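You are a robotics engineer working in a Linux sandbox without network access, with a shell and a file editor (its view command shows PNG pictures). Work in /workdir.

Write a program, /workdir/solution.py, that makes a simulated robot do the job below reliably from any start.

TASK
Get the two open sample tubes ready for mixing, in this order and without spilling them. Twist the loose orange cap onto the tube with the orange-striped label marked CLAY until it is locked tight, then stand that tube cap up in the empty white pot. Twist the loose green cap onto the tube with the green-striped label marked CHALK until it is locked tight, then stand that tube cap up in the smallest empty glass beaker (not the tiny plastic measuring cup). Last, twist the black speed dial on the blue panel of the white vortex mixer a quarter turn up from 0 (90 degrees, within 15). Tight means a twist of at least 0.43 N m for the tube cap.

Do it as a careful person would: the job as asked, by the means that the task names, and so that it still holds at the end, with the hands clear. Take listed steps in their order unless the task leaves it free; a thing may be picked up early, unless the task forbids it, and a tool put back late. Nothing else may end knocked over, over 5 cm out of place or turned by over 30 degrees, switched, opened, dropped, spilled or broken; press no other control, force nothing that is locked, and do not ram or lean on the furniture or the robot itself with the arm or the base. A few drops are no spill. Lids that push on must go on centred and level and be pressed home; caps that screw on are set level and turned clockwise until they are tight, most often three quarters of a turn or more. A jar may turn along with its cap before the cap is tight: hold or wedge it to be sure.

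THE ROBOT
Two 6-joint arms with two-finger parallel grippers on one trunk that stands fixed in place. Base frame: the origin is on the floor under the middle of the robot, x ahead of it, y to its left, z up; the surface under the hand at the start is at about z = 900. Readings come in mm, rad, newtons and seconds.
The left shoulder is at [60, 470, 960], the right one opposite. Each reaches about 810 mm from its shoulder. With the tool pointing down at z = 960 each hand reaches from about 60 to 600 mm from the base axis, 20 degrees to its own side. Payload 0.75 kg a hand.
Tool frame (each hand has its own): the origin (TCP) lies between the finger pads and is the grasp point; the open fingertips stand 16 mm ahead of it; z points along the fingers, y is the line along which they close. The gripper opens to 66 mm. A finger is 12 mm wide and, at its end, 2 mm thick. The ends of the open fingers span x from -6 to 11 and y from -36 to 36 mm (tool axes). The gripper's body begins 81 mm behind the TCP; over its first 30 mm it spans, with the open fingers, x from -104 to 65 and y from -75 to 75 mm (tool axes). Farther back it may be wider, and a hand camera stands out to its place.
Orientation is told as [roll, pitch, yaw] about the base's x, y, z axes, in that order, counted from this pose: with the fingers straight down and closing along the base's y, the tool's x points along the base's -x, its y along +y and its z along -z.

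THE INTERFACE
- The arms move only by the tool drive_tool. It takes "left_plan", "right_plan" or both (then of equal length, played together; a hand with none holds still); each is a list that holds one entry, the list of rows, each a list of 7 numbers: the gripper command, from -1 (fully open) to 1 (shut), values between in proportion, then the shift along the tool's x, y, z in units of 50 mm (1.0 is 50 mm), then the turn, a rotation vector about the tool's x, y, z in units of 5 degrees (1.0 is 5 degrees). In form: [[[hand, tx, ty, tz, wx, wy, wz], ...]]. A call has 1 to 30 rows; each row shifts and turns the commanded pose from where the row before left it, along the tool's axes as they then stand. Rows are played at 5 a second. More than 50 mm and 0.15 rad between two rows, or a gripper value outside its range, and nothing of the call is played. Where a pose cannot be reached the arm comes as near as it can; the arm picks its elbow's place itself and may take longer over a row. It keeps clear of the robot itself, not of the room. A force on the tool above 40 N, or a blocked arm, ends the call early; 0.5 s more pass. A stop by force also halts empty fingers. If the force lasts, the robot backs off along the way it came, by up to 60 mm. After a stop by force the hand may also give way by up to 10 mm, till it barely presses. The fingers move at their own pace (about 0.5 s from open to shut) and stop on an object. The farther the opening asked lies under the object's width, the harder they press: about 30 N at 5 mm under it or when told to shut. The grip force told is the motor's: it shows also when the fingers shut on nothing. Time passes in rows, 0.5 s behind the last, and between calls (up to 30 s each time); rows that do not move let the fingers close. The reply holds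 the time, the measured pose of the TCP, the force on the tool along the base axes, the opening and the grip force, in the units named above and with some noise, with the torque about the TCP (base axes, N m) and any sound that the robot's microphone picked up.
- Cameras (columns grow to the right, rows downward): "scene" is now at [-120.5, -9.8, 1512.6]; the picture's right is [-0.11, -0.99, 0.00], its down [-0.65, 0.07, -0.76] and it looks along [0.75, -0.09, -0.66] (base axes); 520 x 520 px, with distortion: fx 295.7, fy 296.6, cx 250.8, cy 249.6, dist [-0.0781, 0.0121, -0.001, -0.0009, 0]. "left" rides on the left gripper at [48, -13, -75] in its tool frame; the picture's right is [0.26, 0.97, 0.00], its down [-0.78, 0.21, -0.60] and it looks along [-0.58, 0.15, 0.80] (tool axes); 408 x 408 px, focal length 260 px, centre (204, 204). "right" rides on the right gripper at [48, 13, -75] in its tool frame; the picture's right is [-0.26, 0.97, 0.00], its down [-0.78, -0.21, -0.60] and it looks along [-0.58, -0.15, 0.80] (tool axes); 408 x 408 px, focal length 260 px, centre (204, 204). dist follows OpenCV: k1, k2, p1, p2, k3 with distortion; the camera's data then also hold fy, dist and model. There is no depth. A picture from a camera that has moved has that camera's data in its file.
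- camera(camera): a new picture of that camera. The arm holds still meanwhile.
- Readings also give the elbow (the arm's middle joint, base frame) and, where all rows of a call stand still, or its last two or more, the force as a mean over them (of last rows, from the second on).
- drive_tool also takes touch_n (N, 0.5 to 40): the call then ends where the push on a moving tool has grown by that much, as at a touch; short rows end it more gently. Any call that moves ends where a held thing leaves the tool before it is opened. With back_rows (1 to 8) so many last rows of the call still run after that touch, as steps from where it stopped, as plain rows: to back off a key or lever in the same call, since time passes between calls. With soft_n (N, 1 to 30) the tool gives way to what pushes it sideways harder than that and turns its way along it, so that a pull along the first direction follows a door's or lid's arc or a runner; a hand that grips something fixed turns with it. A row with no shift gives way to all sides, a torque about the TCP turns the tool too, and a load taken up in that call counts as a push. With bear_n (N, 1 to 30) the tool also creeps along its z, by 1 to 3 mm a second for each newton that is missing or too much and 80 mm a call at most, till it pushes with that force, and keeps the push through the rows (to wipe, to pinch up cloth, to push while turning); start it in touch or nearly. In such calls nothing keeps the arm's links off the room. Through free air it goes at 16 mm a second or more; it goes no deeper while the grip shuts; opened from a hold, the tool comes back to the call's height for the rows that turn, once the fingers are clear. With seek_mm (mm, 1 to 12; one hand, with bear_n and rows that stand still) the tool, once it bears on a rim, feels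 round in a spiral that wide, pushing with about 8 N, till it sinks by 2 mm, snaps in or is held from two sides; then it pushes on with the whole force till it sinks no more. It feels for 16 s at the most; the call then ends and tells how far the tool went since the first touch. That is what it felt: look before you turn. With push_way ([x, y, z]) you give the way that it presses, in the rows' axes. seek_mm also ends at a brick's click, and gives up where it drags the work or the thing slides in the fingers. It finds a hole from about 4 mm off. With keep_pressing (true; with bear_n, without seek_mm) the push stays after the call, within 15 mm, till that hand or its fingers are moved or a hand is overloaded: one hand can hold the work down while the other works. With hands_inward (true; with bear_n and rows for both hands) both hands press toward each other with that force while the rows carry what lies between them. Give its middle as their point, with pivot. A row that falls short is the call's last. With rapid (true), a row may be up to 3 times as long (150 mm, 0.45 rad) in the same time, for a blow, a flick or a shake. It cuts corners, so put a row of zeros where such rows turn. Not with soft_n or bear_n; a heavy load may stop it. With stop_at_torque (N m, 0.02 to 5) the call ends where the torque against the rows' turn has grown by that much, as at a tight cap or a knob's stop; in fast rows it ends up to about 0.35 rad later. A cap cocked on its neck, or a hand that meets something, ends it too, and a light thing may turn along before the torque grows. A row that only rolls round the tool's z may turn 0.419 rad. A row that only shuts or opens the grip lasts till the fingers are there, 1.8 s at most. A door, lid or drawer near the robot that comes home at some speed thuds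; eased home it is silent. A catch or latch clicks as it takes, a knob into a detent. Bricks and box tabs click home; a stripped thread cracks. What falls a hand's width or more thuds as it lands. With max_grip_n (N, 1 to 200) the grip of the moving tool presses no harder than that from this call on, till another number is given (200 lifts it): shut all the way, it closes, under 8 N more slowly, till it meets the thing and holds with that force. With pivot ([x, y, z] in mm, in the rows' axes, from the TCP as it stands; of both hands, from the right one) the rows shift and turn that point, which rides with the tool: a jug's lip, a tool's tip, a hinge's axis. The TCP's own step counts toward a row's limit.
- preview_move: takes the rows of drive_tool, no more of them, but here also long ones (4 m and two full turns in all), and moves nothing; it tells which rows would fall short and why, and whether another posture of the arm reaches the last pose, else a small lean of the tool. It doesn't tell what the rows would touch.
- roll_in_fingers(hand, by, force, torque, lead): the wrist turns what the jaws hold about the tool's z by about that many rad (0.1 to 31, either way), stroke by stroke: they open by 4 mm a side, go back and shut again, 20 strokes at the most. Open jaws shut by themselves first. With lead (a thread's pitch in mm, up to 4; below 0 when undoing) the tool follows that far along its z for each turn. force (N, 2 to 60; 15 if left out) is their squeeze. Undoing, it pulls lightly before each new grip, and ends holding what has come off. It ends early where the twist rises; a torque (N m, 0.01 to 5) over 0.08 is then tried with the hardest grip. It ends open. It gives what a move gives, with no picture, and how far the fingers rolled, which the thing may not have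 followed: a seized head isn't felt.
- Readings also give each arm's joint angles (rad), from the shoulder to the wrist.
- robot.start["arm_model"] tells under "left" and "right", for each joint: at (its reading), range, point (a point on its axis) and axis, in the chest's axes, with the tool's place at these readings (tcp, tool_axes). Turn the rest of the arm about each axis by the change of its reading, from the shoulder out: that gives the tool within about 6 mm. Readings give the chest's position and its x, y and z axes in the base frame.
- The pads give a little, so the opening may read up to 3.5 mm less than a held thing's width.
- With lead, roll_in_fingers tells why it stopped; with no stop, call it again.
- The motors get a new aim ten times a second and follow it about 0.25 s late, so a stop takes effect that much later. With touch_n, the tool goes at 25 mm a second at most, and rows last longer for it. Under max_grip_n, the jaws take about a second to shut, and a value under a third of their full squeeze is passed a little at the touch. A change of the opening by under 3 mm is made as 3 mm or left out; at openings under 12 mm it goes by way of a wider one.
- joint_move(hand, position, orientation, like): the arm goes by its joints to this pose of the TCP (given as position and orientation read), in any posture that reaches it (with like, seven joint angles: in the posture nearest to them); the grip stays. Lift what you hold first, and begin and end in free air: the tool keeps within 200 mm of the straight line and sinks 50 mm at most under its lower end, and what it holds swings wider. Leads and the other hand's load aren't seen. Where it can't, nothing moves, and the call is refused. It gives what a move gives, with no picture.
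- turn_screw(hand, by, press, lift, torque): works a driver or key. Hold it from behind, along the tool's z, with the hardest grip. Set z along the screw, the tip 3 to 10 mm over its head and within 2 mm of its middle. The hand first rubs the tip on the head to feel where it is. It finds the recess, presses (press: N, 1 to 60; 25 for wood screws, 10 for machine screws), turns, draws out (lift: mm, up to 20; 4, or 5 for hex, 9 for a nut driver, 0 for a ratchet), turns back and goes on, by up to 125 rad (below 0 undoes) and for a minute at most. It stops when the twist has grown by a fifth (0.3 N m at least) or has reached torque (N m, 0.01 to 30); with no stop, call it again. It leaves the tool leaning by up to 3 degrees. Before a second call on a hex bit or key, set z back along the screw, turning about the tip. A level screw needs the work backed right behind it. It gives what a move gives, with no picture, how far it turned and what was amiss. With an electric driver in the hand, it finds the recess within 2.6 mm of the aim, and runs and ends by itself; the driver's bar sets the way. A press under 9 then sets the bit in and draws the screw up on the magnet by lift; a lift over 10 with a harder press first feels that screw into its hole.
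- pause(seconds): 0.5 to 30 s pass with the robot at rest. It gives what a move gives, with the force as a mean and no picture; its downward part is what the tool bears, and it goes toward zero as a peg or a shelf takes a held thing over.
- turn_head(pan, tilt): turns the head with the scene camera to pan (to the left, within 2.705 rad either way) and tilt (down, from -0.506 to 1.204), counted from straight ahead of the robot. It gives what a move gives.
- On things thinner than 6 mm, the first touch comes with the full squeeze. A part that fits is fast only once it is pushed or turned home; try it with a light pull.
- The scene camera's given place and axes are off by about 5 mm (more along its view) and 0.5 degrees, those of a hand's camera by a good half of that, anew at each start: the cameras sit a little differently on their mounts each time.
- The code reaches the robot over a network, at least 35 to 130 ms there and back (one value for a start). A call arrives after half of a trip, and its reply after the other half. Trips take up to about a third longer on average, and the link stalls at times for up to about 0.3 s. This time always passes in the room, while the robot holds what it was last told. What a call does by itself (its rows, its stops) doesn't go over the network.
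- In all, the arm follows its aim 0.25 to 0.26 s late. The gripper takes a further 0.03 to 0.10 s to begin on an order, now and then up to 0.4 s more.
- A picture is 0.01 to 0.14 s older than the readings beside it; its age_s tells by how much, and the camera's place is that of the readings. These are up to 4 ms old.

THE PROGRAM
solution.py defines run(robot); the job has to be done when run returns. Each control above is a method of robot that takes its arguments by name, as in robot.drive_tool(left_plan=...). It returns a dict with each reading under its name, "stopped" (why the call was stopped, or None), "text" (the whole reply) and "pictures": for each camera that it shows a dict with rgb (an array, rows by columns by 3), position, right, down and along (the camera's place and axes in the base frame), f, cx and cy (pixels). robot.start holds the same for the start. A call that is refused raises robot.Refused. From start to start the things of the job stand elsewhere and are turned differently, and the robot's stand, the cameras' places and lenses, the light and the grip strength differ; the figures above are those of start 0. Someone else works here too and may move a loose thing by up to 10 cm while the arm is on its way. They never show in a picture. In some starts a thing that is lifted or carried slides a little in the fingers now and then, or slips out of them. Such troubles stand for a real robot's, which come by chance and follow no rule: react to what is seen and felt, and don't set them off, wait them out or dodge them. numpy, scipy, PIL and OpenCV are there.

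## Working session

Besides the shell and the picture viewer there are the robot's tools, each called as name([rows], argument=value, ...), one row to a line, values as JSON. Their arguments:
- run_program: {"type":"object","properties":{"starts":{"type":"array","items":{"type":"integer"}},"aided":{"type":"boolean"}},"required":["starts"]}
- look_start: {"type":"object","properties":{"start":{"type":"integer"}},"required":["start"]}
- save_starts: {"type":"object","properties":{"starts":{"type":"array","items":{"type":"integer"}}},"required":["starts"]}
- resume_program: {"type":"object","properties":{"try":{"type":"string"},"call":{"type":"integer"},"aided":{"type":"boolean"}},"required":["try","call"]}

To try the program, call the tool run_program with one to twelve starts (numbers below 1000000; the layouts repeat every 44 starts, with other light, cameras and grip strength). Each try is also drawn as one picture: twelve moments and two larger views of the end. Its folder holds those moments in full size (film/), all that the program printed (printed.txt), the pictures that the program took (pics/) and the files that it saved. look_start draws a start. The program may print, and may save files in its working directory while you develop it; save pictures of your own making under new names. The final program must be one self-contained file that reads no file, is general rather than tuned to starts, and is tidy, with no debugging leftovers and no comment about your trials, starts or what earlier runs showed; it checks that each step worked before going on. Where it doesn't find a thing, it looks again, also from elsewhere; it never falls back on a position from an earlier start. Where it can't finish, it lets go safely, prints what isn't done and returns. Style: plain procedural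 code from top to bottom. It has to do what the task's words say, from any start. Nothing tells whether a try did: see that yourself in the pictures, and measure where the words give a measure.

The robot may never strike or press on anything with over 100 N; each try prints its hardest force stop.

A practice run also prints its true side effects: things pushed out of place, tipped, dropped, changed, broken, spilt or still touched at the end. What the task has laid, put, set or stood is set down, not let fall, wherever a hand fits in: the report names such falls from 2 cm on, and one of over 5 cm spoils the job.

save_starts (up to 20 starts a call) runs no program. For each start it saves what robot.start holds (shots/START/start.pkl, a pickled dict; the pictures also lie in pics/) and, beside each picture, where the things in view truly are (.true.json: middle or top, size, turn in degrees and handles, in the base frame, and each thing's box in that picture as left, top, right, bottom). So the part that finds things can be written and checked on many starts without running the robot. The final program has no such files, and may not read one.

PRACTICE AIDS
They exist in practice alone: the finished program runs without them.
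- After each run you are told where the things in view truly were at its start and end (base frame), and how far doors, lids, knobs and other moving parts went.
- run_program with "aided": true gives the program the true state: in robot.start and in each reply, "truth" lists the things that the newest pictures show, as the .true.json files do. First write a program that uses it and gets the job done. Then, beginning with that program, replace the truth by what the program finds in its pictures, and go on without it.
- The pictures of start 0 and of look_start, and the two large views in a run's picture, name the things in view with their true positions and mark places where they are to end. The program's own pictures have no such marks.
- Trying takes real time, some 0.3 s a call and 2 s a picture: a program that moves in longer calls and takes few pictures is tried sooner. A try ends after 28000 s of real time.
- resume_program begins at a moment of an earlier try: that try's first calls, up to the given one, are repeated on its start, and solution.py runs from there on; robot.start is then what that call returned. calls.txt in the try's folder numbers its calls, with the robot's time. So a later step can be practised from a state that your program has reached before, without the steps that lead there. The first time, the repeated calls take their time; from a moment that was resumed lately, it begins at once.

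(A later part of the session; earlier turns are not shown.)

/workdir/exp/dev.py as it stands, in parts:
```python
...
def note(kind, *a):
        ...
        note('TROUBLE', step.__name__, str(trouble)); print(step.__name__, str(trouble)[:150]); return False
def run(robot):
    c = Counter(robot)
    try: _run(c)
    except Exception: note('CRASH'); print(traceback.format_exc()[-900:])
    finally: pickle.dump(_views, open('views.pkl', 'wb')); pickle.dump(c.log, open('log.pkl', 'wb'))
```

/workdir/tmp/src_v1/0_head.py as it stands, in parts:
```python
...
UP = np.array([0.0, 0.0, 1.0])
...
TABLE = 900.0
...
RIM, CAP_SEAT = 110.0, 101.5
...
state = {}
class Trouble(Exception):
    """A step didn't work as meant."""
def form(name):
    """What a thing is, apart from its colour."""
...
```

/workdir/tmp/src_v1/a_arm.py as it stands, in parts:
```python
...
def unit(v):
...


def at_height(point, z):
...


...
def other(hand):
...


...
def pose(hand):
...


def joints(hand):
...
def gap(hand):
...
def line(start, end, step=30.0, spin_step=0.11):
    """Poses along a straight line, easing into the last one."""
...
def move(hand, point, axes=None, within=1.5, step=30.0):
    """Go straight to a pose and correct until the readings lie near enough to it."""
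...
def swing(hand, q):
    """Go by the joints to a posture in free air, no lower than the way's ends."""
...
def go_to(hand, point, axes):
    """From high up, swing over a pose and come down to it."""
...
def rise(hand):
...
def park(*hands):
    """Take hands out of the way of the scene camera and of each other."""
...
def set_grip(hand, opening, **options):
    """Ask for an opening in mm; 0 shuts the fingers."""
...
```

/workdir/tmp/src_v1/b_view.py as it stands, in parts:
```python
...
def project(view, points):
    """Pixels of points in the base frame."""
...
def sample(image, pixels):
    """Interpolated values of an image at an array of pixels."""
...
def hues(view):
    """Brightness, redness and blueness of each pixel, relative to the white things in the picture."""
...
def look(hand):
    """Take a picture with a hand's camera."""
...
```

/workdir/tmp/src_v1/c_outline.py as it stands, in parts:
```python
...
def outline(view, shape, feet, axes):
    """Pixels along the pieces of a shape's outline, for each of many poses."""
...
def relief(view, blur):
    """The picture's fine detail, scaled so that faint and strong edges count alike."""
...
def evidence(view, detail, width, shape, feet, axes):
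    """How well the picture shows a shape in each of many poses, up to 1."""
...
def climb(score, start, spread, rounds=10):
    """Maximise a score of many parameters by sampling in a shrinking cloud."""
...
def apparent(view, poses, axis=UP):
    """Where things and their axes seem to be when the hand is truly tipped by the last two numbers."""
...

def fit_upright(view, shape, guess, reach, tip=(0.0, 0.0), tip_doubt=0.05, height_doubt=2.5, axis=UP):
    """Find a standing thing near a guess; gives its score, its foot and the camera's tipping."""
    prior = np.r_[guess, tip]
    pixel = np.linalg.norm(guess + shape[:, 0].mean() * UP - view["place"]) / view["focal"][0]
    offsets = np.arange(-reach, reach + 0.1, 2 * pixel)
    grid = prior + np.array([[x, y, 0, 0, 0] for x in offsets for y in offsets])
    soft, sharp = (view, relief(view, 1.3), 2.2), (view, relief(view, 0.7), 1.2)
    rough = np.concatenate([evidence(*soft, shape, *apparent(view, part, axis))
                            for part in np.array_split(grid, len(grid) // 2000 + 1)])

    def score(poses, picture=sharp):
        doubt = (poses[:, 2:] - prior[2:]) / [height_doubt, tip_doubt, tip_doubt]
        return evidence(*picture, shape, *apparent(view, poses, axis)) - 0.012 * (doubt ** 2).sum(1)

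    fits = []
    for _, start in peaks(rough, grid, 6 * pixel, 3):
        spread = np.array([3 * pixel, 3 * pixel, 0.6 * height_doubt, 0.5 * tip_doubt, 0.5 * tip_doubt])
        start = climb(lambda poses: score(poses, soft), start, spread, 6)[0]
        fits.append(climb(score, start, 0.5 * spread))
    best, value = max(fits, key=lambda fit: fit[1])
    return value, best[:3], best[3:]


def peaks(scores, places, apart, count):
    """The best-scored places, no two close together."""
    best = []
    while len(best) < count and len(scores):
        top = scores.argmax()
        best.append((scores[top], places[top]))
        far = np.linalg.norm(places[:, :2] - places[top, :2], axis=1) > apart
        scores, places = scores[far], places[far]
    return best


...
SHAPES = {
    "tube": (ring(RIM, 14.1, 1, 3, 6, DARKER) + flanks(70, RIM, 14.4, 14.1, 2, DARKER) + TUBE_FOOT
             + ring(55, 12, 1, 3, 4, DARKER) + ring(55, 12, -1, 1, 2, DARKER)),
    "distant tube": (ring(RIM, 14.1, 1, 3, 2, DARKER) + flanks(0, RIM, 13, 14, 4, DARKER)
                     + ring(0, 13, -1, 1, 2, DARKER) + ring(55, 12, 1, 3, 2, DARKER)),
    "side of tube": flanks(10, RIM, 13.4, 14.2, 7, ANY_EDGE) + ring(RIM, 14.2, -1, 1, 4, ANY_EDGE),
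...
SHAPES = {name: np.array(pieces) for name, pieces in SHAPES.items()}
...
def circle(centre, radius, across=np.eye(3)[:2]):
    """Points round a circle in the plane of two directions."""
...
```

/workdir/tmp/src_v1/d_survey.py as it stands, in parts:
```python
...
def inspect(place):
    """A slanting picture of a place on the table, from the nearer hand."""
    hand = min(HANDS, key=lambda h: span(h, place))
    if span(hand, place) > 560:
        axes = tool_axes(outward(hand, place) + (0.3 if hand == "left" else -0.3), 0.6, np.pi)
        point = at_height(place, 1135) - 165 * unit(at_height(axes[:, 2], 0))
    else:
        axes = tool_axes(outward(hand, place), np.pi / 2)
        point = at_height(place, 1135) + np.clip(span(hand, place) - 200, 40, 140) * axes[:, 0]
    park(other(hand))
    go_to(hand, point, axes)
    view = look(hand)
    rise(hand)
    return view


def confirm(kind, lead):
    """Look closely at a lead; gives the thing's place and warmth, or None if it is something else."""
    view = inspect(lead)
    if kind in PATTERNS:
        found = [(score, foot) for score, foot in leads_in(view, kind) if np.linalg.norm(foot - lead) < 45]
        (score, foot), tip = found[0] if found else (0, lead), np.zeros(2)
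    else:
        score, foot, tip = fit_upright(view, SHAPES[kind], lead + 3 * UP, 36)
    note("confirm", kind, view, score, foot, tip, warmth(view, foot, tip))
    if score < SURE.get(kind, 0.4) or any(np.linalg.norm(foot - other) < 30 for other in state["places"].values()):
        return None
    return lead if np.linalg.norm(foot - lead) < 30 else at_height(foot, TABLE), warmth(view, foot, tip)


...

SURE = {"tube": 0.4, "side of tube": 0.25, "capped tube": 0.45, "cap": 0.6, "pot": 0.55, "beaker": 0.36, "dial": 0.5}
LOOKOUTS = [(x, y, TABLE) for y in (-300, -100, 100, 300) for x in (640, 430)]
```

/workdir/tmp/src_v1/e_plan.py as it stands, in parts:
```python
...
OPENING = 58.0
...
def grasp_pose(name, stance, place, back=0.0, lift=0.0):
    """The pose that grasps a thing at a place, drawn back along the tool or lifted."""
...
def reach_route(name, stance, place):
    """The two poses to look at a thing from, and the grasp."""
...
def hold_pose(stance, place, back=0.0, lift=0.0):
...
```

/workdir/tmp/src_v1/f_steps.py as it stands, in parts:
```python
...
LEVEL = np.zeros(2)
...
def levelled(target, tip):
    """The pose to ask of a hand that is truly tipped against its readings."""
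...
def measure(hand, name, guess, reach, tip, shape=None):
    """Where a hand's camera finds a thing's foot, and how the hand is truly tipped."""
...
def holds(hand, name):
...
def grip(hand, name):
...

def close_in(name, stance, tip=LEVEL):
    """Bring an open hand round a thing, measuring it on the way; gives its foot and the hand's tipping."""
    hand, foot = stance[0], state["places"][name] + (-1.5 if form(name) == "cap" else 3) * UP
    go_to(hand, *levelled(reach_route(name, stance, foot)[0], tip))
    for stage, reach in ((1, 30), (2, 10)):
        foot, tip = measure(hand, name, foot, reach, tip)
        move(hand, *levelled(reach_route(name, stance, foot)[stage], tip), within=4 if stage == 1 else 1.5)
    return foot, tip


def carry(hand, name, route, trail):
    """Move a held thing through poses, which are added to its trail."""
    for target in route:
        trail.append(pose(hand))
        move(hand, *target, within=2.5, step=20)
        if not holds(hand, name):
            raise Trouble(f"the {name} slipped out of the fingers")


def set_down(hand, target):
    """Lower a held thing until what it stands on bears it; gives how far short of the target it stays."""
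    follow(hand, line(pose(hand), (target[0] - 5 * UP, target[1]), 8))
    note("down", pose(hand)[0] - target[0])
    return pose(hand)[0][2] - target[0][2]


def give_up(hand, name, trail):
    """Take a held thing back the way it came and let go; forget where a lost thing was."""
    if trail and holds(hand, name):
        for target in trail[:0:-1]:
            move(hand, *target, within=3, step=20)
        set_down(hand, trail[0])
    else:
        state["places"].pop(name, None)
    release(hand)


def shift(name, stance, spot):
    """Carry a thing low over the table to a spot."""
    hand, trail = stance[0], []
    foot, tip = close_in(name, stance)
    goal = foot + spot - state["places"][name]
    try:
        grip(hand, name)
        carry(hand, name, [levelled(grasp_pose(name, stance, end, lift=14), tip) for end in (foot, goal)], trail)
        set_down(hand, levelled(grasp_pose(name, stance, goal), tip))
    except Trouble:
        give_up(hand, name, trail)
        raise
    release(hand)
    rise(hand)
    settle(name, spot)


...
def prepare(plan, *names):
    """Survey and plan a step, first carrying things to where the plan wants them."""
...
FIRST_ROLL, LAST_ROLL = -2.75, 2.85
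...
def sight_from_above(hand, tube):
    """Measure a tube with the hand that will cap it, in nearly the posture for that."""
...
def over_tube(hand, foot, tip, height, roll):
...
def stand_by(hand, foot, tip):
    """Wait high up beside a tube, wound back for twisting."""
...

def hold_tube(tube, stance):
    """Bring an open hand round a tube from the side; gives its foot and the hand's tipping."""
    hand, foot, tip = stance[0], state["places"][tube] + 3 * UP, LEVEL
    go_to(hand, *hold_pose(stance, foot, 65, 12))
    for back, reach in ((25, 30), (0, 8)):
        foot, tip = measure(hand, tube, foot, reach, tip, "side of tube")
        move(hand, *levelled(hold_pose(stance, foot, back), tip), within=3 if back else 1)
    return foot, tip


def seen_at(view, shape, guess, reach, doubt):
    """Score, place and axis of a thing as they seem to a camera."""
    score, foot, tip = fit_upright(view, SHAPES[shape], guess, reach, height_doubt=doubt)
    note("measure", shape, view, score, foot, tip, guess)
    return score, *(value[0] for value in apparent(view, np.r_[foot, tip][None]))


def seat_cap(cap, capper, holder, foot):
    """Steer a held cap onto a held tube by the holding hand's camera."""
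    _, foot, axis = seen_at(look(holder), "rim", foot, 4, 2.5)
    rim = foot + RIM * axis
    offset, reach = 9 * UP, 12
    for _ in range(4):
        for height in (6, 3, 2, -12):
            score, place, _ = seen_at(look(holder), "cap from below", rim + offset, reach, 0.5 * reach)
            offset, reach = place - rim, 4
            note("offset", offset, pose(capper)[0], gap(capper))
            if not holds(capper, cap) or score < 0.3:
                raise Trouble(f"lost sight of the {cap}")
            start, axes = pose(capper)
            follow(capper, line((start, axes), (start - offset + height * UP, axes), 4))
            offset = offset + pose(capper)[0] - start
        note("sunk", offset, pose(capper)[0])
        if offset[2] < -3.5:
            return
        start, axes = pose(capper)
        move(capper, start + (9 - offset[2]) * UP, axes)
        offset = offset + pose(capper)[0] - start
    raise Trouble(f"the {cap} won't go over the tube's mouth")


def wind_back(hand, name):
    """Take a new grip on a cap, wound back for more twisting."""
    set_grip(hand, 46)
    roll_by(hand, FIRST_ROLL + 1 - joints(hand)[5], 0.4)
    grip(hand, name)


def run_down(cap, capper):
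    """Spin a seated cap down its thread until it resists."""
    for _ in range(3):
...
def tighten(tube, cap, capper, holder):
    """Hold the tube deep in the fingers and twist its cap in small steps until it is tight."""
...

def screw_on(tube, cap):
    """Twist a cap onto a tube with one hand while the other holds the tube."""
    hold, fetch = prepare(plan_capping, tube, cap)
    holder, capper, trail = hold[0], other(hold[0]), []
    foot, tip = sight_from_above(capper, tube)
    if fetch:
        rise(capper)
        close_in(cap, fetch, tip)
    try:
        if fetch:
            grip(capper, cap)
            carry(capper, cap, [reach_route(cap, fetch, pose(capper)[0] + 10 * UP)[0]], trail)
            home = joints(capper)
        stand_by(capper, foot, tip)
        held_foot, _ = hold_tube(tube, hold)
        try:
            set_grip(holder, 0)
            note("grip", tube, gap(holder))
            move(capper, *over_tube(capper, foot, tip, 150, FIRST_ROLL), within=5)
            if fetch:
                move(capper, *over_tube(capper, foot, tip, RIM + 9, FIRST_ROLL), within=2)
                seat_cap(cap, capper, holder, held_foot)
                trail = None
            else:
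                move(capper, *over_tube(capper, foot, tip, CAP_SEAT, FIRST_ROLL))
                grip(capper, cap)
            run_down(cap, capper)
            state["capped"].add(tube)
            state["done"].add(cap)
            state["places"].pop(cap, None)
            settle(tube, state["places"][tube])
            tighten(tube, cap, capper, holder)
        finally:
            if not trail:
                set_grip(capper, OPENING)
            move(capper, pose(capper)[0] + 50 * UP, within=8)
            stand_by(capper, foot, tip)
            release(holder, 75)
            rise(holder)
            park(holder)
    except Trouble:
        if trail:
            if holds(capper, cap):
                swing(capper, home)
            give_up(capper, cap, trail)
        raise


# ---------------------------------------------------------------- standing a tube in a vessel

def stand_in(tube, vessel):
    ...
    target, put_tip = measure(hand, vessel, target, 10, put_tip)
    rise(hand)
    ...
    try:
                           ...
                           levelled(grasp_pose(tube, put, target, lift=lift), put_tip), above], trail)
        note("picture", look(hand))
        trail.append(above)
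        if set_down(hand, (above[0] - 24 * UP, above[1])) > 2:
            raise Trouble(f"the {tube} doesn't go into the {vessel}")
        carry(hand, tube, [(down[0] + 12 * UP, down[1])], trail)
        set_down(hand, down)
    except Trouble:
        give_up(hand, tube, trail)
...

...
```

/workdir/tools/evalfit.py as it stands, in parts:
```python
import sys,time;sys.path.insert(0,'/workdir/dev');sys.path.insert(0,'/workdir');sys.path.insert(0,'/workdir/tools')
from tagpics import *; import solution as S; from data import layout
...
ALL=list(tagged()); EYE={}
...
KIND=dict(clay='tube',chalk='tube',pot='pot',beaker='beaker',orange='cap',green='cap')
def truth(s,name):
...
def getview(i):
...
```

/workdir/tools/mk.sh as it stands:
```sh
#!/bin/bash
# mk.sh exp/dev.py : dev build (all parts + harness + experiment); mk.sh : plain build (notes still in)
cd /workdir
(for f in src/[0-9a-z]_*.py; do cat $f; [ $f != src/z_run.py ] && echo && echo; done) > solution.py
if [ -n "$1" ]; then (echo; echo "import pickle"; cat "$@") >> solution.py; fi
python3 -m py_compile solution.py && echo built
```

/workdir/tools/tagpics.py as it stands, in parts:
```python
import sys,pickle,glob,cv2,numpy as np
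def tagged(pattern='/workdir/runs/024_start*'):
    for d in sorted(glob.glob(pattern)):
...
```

View /workdir/tmp/a.png

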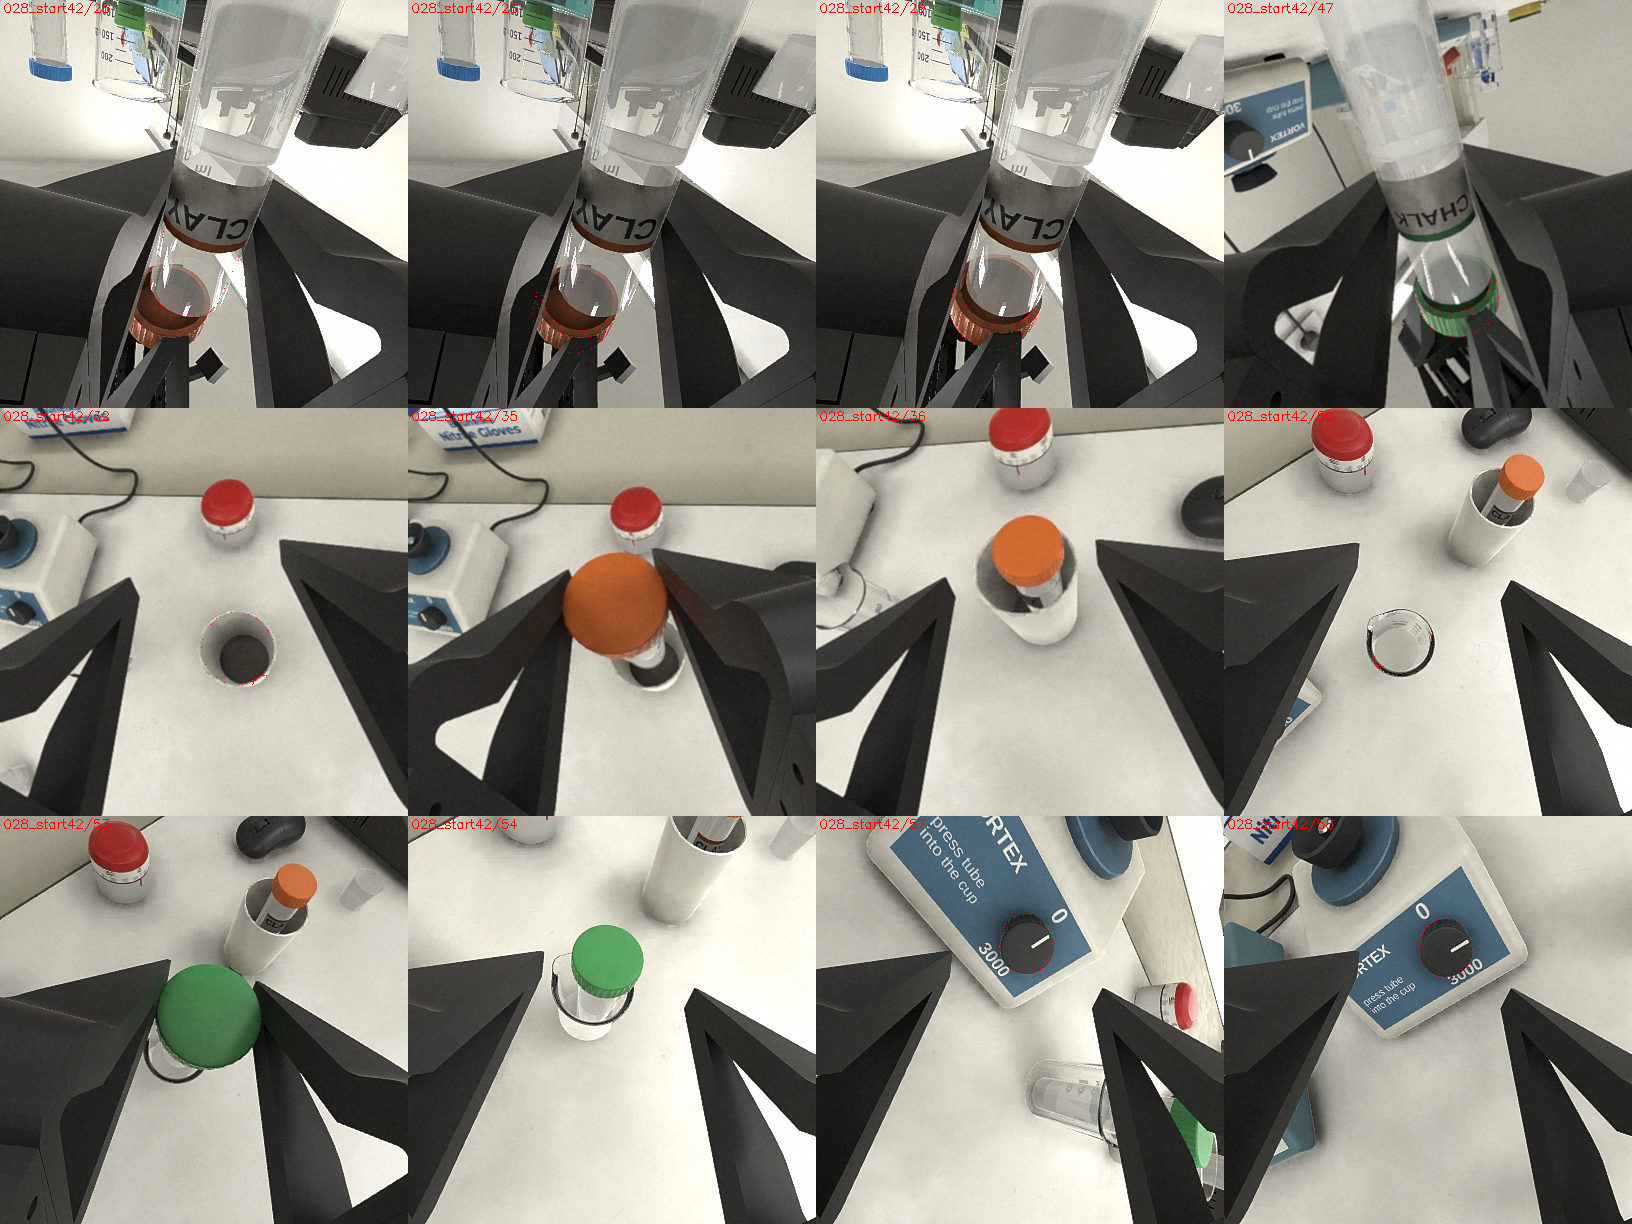

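```bash
cd /workdir; cat > tools/vw.py <<'E'
import sys,pickle,glob,cv2,numpy as np,time
sys.path.insert(0,'/workdir'); sys.path.insert(0,'/workdir/dev')
import importlib.util,subprocess,types
S=types.ModuleType('S'); exec(compile(''.join(open(f).read()+'\n\n' for f in sorted(glob.glob('/workdir/src/[0-9a-z]_*.py'))),'S','exec'),S.__dict__); sys.modules['S']=S
np.set_printoptions(precision=1,suppress=True,linewidth=180)
def rebuild(v):
    v=dict(v); v['colours']=np.log(v['rgb'].astype(np.float32)+12); v['grey']=v['colours'].mean(2); v['open']=v['open'].astype(np.float32); return v
def views(pattern,kind=None,shape=None):
    for d in sorted(sum((glob.glob('/workdir/runs/'+p) for p in pattern.split()),[])):
        try: L=pickle.load(open(d+'/views.pkl','rb'))
        except Exception: continue
        for n,k,a,v,rd in L:
            if (kind is None or k in kind) and (shape is None or (a and a[0]==shape)): yield d.split('/')[-1],n,a,rebuild(v),rd
def draw(v,shape=None,foot=None,tip=None,text='',axis=None):
    im=v['rgb'][...,::-1].copy()
    if shape is not None:
        f,ax=S.apparent(v,np.r_[foot,tip][None],S.UP if axis is None else axis)
        for p in S.outline(v,S.SHAPES[shape] if isinstance(shape,str) else shape,f,ax).reshape(-1,2):
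            if 0<=p[0]<407 and 0<=p[1]<407: im[int(round(p[1])),int(round(p[0]))]=(255,0,255)
    cv2.putText(im,text,(3,12),0,.45,(0,0,255),1); return im
def grid(ims,cols,out='/workdir/tmp/a.png',scale=1):
    ims=[cv2.resize(i,None,fx=scale,fy=scale,interpolation=cv2.INTER_CUBIC if scale>1 else cv2.INTER_AREA) for i in ims]
    while len(ims)%cols: ims.append(ims[0]*0)
    cv2.imwrite(out,np.vstack([np.hstack(ims[i:i+cols]) for i in range(0,len(ims),cols)]))
E
python3 - <<'E'
import sys; sys.path.insert(0,'/workdir/tools')
from vw import *
ims=[v['rgb'][:300,(140 if n<30 else 130):(330 if n<30 else 320),::-1] for d,n,a,v,rd in views('028*',shape='side of tube') if n in(9,24,41,42)]
grid(ims,4,scale=2.2)
E
```

```text
(no output)
```

View /workdir/tmp/a.png

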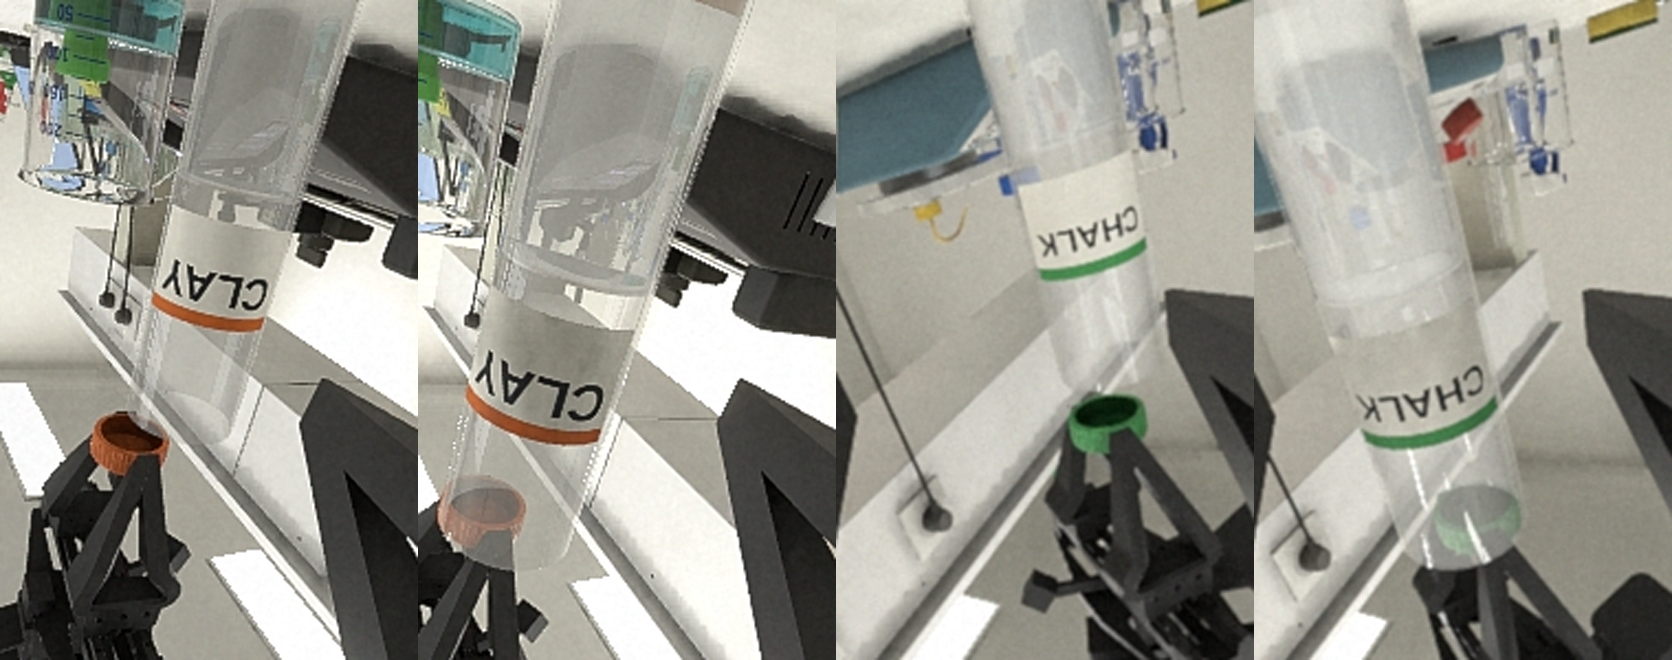

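```bash
cd /workdir; cat tools/evalfit.py | head -40; python3 - <<'E'
import sys; sys.path.insert(0,'/workdir/tools')
from vw import *
ims=[]
for d,n,a,v,rd in views('028*',kind=('measure','confirm')):
    if n in(23,24,41,42,2,3,6,38,14,18):
        f,ax=(x[0] for x in S.apparent(v,np.r_[a[2],a[3]][None]))
        t=S.unit(S.at_height(v['place']-f,0)); u=np.cross(S.UP,t)
        A=np.radians(np.arange(-180,180,2)); H=np.arange(112,-2,-.5)
        P=f+H[:,None,None]*ax+14.1*(np.cos(A)[:,None]*t+np.sin(A)[:,None]*u)
        im=S.sample(v['rgb'][...,::-1].copy(),S.project(v,P)); 
        for h in range(0,111,10): im[int((112-h)*2),:6]=(0,0,255)
        cv2.putText(im,str(n),(8,12),0,.4,(0,0,255),1); ims.append(im)
grid(ims,5,scale=1.7)
E
```

```text
import sys,time;sys.path.insert(0,'/workdir/dev');sys.path.insert(0,'/workdir');sys.path.insert(0,'/workdir/tools')
from tagpics import *; import solution as S; from data import layout
from multiprocessing import Pool
np.set_printoptions(suppress=True,precision=1,linewidth=160)
ALL=list(tagged()); EYE={}
for s,name,far,cam,p,rd in ALL:
    if (s,cam) in EYE or cam=='scene' or name.startswith('grip'): continue
    S.state.update(reading=rd,eye={cam:np.zeros(3)})
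    if S.calibrate_eye(cam,S.hand_view(cam,p)): EYE[s,cam]=S.state['eye'][cam]
KIND=dict(clay='tube',chalk='tube',pot='pot',beaker='beaker',orange='cap',green='cap')
def truth(s,name):
    l=layout(s); return np.r_[l['tubes'][name=='chalk'] if KIND[name]=='tube' else l[name],900]
def getview(i):
    s,name,far,cam,p,rd=ALL[i]; S.state.update(reading=rd,eye={cam:EYE.get((s,cam),np.zeros(3))}); return S.hand_view(cam,p)
def overlay(rgb,px,label,size=130,out=260):
    c=(px.reshape(-1,2).max(0)+px.reshape(-1,2).min(0))/2; size=max(60,np.ptp(px.reshape(-1,2),axis=0).max()*1.35); k=out/size
    M=np.array([[k,0,out/2-k*c[0]],[0,k,out/2-k*c[1]]]); im=cv2.warpAffine(rgb[...,::-1].copy(),M,(out,out),flags=cv2.INTER_CUBIC)
    for q in px[:,::2].reshape(-1,2): cv2.circle(im,tuple(np.round((q-c)*k+out/2).astype(int).tolist()),1,(255,0,255),-1)
    cv2.putText(im,label,(3,14),0,.45,(0,0,255),1); return im
def one(i):
    s,name,far,cam,p,rd=ALL[i]; v=getview(i); T=truth(s,name); sh=S.SHAPES[KIND[name]]
    val,foot,tip=S.fit_upright(v,sh,T+[8,-8,0],35)
    px=S.outline(v,sh,*S.apparent(v,np.r_[foot,tip][None]))[0]
    return (s,name,far,cam,val,foot-T,np.degrees(tip),overlay(p['rgb'],px,f'{s} {name} {far} {val:.2f}'),foot,tip,i)
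if __name__=='__main__':
    idx=[i for i,a in enumerate(ALL) if KIND.get(a[1])==sys.argv[1]]; t=time.time()
    R=Pool(2).map(one,idx); print(len(R),time.time()-t,len(EYE)); pickle.dump([r[:7]+r[8:] for r in R],open(f'/workdir/tmp/fit_{sys.argv[1]}.pkl','wb'))
    last=None
    for r in R:
        if r[:2]!=last: print('\n',r[0],r[1],r[3][0],end=' '); last=r[:2]
        print('| %.2f'%r[4],*np.round(r[5]).astype(int),'t',*r[6].round(1),end=' ')
    grid([r[7] for r in sorted(R,key=lambda r:r[4])[:12]]+[r[7] for r in R[::max(1,len(R)//12)][:12]],6)
```

View /workdir/tmp/a.png

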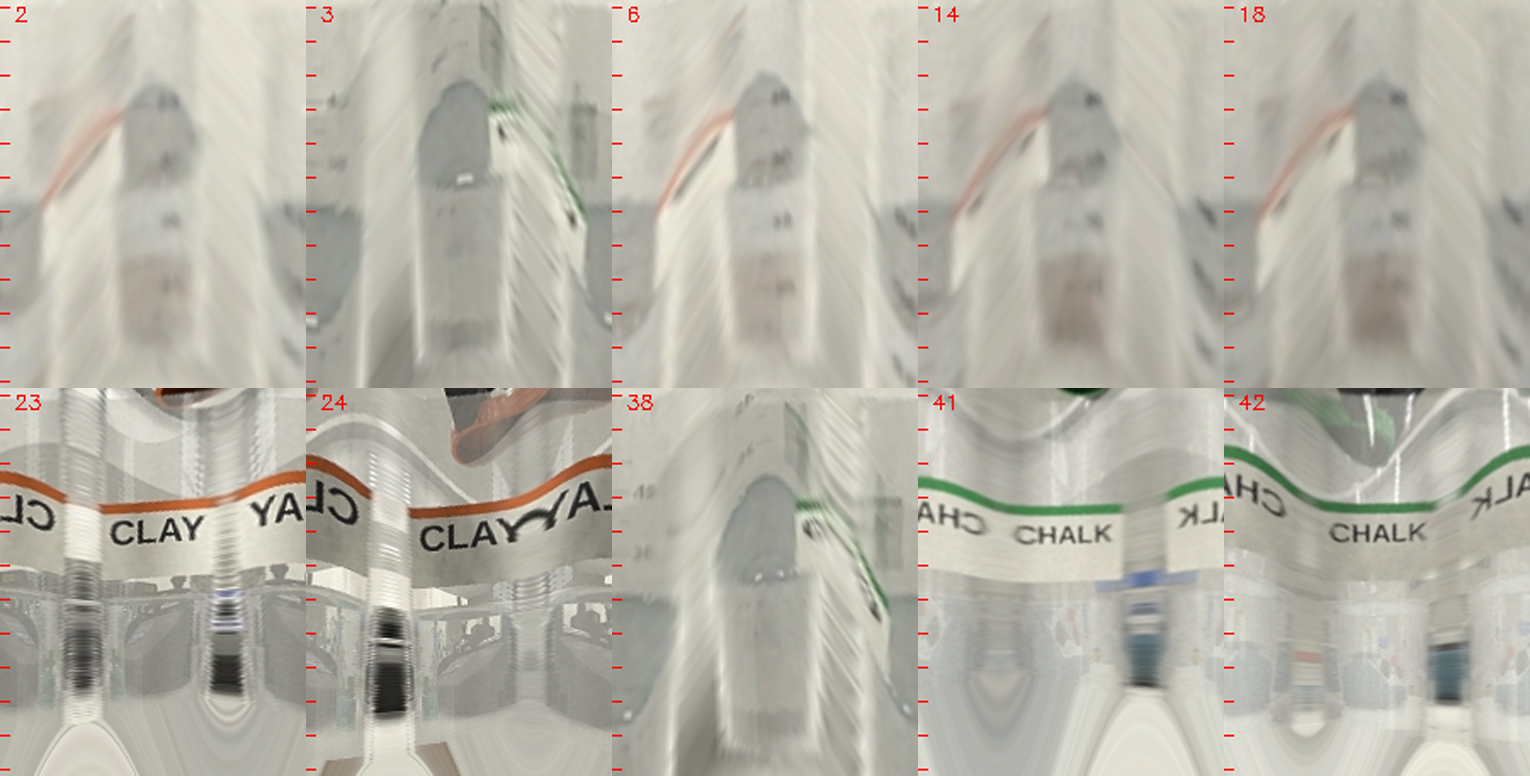

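```bash
cd /workdir; cat > tools/cmpfit.py <<'E'
import sys;sys.path.insert(0,'/workdir/tools')
from evalfit import *
def two(i):
    s,name,far,cam,p,rd=ALL[i]; v=getview(i); T=truth(s,name); sh=S.SHAPES[KIND[name]]; T0=T+[0,0,-1.5 if KIND[name]=='cap' else 3]
    val,foot,tip=S.fit_upright(v,sh,T0+[8,-8,0],32)
    return s,name,far,cam,val,foot-T,np.degrees(tip)
if __name__=='__main__':
  for kind in sys.argv[1:]:
    idx=[i for i,a in enumerate(ALL) if KIND.get(a[1])==kind]; t=time.time(); R=Pool(2).map(two,idx)
    print(kind,len(R),'%.0fs'%(time.time()-t))
    for far in (2,1,0):
        r=[x for x in R if x[2]==far]
        if r:
            ref={x[:2]:x[5] for x in R if x[2]==1}
            d=np.array([np.linalg.norm((x[5]-ref.get(x[:2],x[5]))[:2]) for x in r]); sc=np.array([x[4] for x in r])
            print('  far',far,'score',np.sort(sc)[:4].round(2).tolist(),'med %.2f'%np.median(sc),'dev from far1',np.sort(d)[::-1][:5].round(0).tolist(),'med %.1f'%np.median(d),'z %.1f+-%.1f'%(np.mean([x[5][2] for x in r]),np.std([x[5][2] for x in r])))
E
tools/mk.sh; python3 tools/cmpfit.py tube beaker pot cap
python3 - <<'E'
s=open('/workdir/src/c_outline.py').read()
old=s[s.index('def fit_upright'):s.index('def peaks')]
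new='''def fit_upright(view, shape, guess, reach, tip=(0.0, 0.0), tip_doubt=0.05, height_doubt=2.5, axis=UP):
    """Find a standing thing near a guess; gives its score, its foot and the camera's tipping."""
    prior, doubt = np.r_[guess, tip], np.array([0.7 * reach, 0.7 * reach, height_doubt, tip_doubt, tip_doubt])
    pixel = np.linalg.norm(guess + shape[:, 0].mean() * UP - view["place"]) / view["focal"][0]
    soft, sharp = (view, relief(view, 1.3), 2.2), (view, relief(view, 0.7), 1.2)

    def score(poses, picture=sharp):
        return evidence(*picture, shape, *apparent(view, poses, axis)) - 0.012 * (((poses - prior) / doubt) ** 2).sum(1)

    random, batches = np.random.default_rng(0), 2 + int((reach / pixel / 25) ** 2)
    tries = prior + doubt * np.c_[random.uniform(-1.4, 1.4, (1000 * batches, 2)), random.normal(0, 0.7, (1000 * batches, 3))]
    rough = np.concatenate([score(batch, soft) for batch in np.split(tries, batches)])
    spread, fits = np.r_[3 * pixel, 3 * pixel, 0.5 * doubt[2:]], []
    for _, start in peaks(rough, tries, 5 * pixel, 4):
        start = climb(lambda poses: score(poses, soft), start, spread, 6)[0]
        fits.append(climb(score, start, 0.5 * spread))
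    best, value = max(fits, key=lambda fit: fit[1])
    return value, best[:3], best[3:]


'''
s=s.replace(old,new); open('/workdir/src/c_outline.py','w').write(s)
E
tools/mk.sh; python3 tools/cmpfit.py tube beaker pot cap
```

```text
built
tube 72 28s
  far 2 score [0.45, 0.47, 0.47, 0.5] med 0.58 dev from far1 [37.0, 16.0, 15.0, 13.0, 11.0] med 7.1 z 3.0+-1.6
  far 1 score [0.44, 0.51, 0.54, 0.54] med 0.62 dev from far1 [0.0, 0.0, 0.0, 0.0, 0.0] med 0.0 z 2.7+-2.9
  far 0 score [0.4, 0.52, 0.55, 0.55] med 0.63 dev from far1 [7.0, 7.0, 6.0, 6.0, 5.0] med 4.3 z 4.1+-2.0
beaker 33 10s
  far 2 score [0.42, 0.43, 0.43, 0.44] med 0.49 dev from far1 [12.0, 11.0, 8.0, 7.0, 5.0] med 3.7 z 1.3+-0.4
  far 1 score [0.45, 0.45, 0.49, 0.5] med 0.53 dev from far1 [0.0, 0.0, 0.0, 0.0, 0.0] med 0.0 z 0.2+-0.8
  far 0 score [0.49, 0.54, 0.57, 0.58] med 0.59 dev from far1 [14.0, 13.0, 11.0, 10.0, 10.0] med 10.2 z -0.8+-1.5
pot 35 14s
  far 2 score [0.76, 0.78, 0.79, 0.8] med 0.82 dev from far1 [6.0, 6.0, 6.0, 5.0, 4.0] med 3.8 z 4.3+-1.1
  far 1 score [0.82, 0.85, 0.85, 0.85] med 0.88 dev from far1 [0.0, 0.0, 0.0, 0.0, 0.0] med 0.0 z 5.2+-1.8
  far 0 score [0.76, 0.8, 0.81, 0.84] med 0.85 dev from far1 [5.0, 5.0, 5.0, 5.0, 5.0] med 4.2 z 6.4+-2.3
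cap 36 15s
  far 1 score [0.9, 0.91, 0.92, 0.92] med 0.94 dev from far1 [0.0, 0.0, 0.0, 0.0, 0.0] med 0.0 z -1.2+-0.6
  far 0 score [0.88, 0.88, 0.89, 0.9] med 0.91 dev from far1 [7.0, 7.0, 7.0, 5.0, 4.0] med 3.6 z -0.5+-0.9
built
tube 72 44s
  far 2 score [0.42, 0.47, 0.47, 0.48] med 0.57 dev from far1 [14.0, 14.0, 13.0, 12.0, 11.0] med 8.0 z 2.6+-1.8
  far 1 score [0.44, 0.51, 0.54, 0.54] med 0.61 dev from far1 [0.0, 0.0, 0.0, 0.0, 0.0] med 0.0 z 2.7+-2.9
  far 0 score [0.39, 0.52, 0.54, 0.54] med 0.63 dev from far1 [7.0, 7.0, 6.0, 5.0, 5.0] med 4.4 z 4.0+-2.0
beaker 33 14s
  far 2 score [0.42, 0.43, 0.43, 0.45] med 0.50 dev from far1 [7.0, 5.0, 4.0, 4.0, 4.0] med 3.0 z 1.5+-0.5
  far 1 score [0.44, 0.45, 0.49, 0.5] med 0.52 dev from far1 [0.0, 0.0, 0.0, 0.0, 0.0] med 0.0 z 0.2+-0.8
  far 0 score [0.49, 0.55, 0.57, 0.58] med 0.59 dev from far1 [13.0, 11.0, 10.0, 10.0, 6.0] med 6.4 z -0.5+-1.4
pot 35 20s
  far 2 score [0.76, 0.77, 0.78, 0.8] med 0.81 dev from far1 [6.0, 5.0, 5.0, 5.0, 4.0] med 3.3 z 4.3+-1.1
  far 1 score [0.81, 0.85, 0.85, 0.85] med 0.87 dev from far1 [0.0, 0.0, 0.0, 0.0, 0.0] med 0.0 z 5.2+-1.8
  far 0 score [0.75, 0.79, 0.8, 0.83] med 0.85 dev from far1 [5.0, 5.0, 5.0, 5.0, 4.0] med 4.1 z 6.3+-2.3
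cap 36 21s
  far 1 score [0.9, 0.9, 0.91, 0.91] med 0.94 dev from far1 [0.0, 0.0, 0.0, 0.0, 0.0] med 0.0 z -1.3+-0.7
  far 0 score [0.87, 0.88, 0.88, 0.89] med 0.90 dev from far1 [7.0, 5.0, 4.0, 4.0, 3.0] med 2.8 z -0.5+-0.9
```

```bash
cd /workdir; python3 - <<'E'
s=open('src/f_steps.py').read()
def rep(a,b,new):
    global s
    s=s[:s.index(a)]+new+s[s.index(b):]
rep('def close_in','def carry','''def touch_down(hand, target):
    """Lower a hand toward a pose and feel for what bears it there, in short steps."""
    follow(hand, line(pose(hand), (target[0] + 7 * UP, target[1]), 10))
    for _ in range(8):
        height = pose(hand)[0][2]
        follow(hand, [(at_height(target[0], height - 4), target[1])])
        if pose(hand)[0][2] > height - 1.6 and height < target[0][2] + 9:
            note("down", pose(hand)[0] - target[0])
            return
    raise Trouble(f"the {hand} hand finds nothing to stand on")


def close_in(name, stance, tip=LEVEL):
    """Bring an open hand round a thing, measuring it on the way; gives its foot and the hand's tipping."""
    hand, foot = stance[0], state["places"][name] + (-1.5 if form(name) == "cap" else 3) * UP
    go_to(hand, *levelled(reach_route(name, stance, foot)[0], tip))
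    foot, tip = measure(hand, name, foot, 30, tip)
    move(hand, *levelled(reach_route(name, stance, foot)[1], tip), within=4)
    foot, tip = measure(hand, name, foot, 10, tip)
    move(hand, *levelled(reach_route(name, stance, foot)[2], tip))
    return foot, tip


''')
rep('def set_down','def give_up','')
s=s.replace('set_down(hand, trail[0])','touch_down(hand, trail[0])').replace('set_down(hand, levelled(grasp_pose(name, stance, goal), tip))','touch_down(hand, levelled(grasp_pose(name, stance, goal), tip))').replace('lift=14','lift=18')
rep('def hold_tube','def wind_back','''def seen_at(view, shape, guess, reach, doubt):
    """Place and axis of a thing as they seem to a camera."""
    score, foot, tip = fit_upright(view, SHAPES[shape], guess, reach, height_doubt=doubt)
    note("measure", shape, view, score, foot, tip, guess)
    if score < SURE[shape]:
        raise Trouble(f"can't make out the {shape}")
    return (value[0] for value in apparent(view, np.r_[foot, tip][None]))


def hold_tube(tube, stance, cap_height):
    """Grip a tube from the side. The cap right above it shows where to look for its faint outline."""
    hand, tip = stance[0], LEVEL
    mark, _ = seen_at(look(hand), "cap from below", state["places"][tube] + cap_height * UP, 35, 6)
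    foot = at_height(mark, TABLE + 4)
    for back, reach in ((25, 8), (0, 5)):
        foot, tip = measure(hand, tube, foot, reach, tip, "side of tube")
        move(hand, *levelled(hold_pose(stance, foot, back), tip), within=3 if back else 1.2)
    set_grip(hand, 0)
    note("grip", tube, gap(hand))
    if not 20 < gap(hand) < 29:
        raise Trouble(f"the {hand} hand didn't get hold of the {tube}")
    return foot


def seat_cap(cap, capper, holder, foot):
    """Steer a held cap onto a held tube by the holding hand's camera."""
    foot, axis = seen_at(look(holder), "rim", foot, 4, 2.5)
    rim = foot + RIM * axis
    guess, reach = rim + 12 * UP, 12
    for height in (8, 4, 2, -11) * 4:
        start, axes = pose(capper)
        if not holds(capper, cap):
            raise Trouble(f"the {cap} slipped out of the fingers")
        place, cap_axis = seen_at(look(holder), "cap from below", guess, reach, 0.5 * reach)
        note("offset", place - rim, cap_axis - axis, start, gap(capper))
        if place[2] < rim[2] - 3.5:
            return
        follow(capper, line((start, axes), (start + rim - place + height * UP, axes), 4))
        guess, reach = place + pose(capper)[0] - start, 5
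    raise Trouble(f"the {cap} won't go over the tube's mouth")


''')
rep('def screw_on','# ---------------------------------------------------------------- standing','''def screw_on(tube, cap):
    """Twist a cap onto a tube with one hand while the other holds the tube."""
    hold, fetch = prepare(plan_capping, tube, cap)
    holder, capper, trail = hold[0], other(hold[0]), []
    foot, tip = sight_from_above(capper, tube)
    if fetch:
        rise(capper)
        cap_foot, cap_tip = close_in(cap, fetch, tip)
    try:
        if fetch:
            grip(capper, cap)
            carry(capper, cap, [reach_route(cap, fetch, cap_foot + 15 * UP)[0]], trail)
            home = joints(capper)
        stand_by(capper, foot, tip)
        go_to(holder, *hold_pose(hold, state["places"][tube] + 3 * UP, 65, 12))
        try:
            move(capper, *over_tube(capper, foot, tip, RIM + 35, FIRST_ROLL), within=2)
            held_foot = hold_tube(tube, hold, RIM + 35 if fetch else CAP_SEAT)
            move(capper, *over_tube(capper, foot, tip, RIM + 12 if fetch else CAP_SEAT, FIRST_ROLL), within=2)
            if fetch:
                seat_cap(cap, capper, holder, held_foot)
                state["capped"].add(tube)
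                state["done"].add(cap)
                del state["places"][cap], state["looks"][tube], trail[:]
            else:
                grip(capper, cap)
            run_down(cap, capper)
            tighten(tube, cap, capper, holder)
        finally:
            if not trail:
                set_grip(capper, OPENING)
            move(capper, *over_tube(capper, foot, tip, RIM + 45, joints(capper)[5]), within=8)
            set_grip(holder, OPENING)
            move(holder, *hold_pose(hold, state["places"].get(tube, foot), 75, 15), within=8)
            stand_by(capper, foot, tip)
            rise(holder)
            park(holder)
    except Trouble:
        if trail:
            if holds(capper, cap):
                swing(capper, home)
            give_up(capper, cap, trail)
        raise


''')
s=s.replace('''            set_grip(holder, OPENING)
            move(holder, *hold_pose(hold, state["places"].get(tube, foot), 75, 15), within=8)
''','''            set_grip(holder, OPENING)
            move(holder, *standoff, within=8)
''').replace('''65, 12))
        try:
''','''65, 12))
        standoff = pose(holder)
        try:
''')
s=s.replace('''        if set_down(hand, (above[0] - 24 * UP, above[1])) > 2:
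            raise Trouble(f"the {tube} doesn't go into the {vessel}")
        carry(hand, tube, [(down[0] + 12 * UP, down[1])], trail)
        set_down(hand, down)
''','''        for depth in (18, 32):
            follow(hand, line(pose(hand), (above[0] - depth * UP, above[1]), 8))
        note("entered", pose(hand)[0] - above[0])
        if pose(hand)[0][2] > above[0][2] - 26:
            raise Trouble(f"the {tube} doesn't go into the {vessel}")
        touch_down(hand, down)
''')
s=s.replace('''    note("picture", look(hand))
    rise(hand)
''','''    view = look(hand)
    for shape, guess in ((vessel, target), ("cap", target + (CAP_SEAT + 4) * UP)):
        note("measure", shape, view, *fit_upright(view, SHAPES[shape], guess, 12, put_tip, 0.02), guess)
    rise(hand)
''')
open('src/f_steps.py','w').write(s)
s=open('src/d_survey.py').read()
s=s.replace('SURE = {"tube": 0.4, "side of tube": 0.25,','SURE = {"tube": 0.36, "side of tube": 0.25, "rim": 0.3, "cap from below": 0.33,')
s=s.replace('''    if score < SURE.get(kind, 0.4) or any(''','''    lid = sample(hues(view), project(view, circle(foot + 100 * UP, 8)))[:, 1:] if kind == "tube" else np.zeros((1, 2))
    note("lid", np.median(lid, 0))
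    if score < SURE.get(kind, 0.4) or np.linalg.norm(np.median(lid, 0)) > 0.25 or any(''')
open('src/d_survey.py','w').write(s)
s=open('exp/dev.py').read()
s=s.replace("def run(robot):",'''_follow, _moves = follow, []
def follow(hand, poses, **o):
    q0, w0, p0 = joints(hand), state['way'][hand].copy(), pose(hand)
    r = _follow(hand, poses, **o)
    _moves.append((state['robot'].count, hand, p0, poses[-1], pose(hand), w0, state['way'][hand].copy(), q0, len(poses), r))
    return r
def run(robot):''').replace("pickle.dump(c.log,","pickle.dump(_moves, open('moves.pkl', 'wb')); pickle.dump(c.log,")
open('exp/dev.py','w').write(s)
E
tools/mk.sh exp/dev.py
```

```text
built
```

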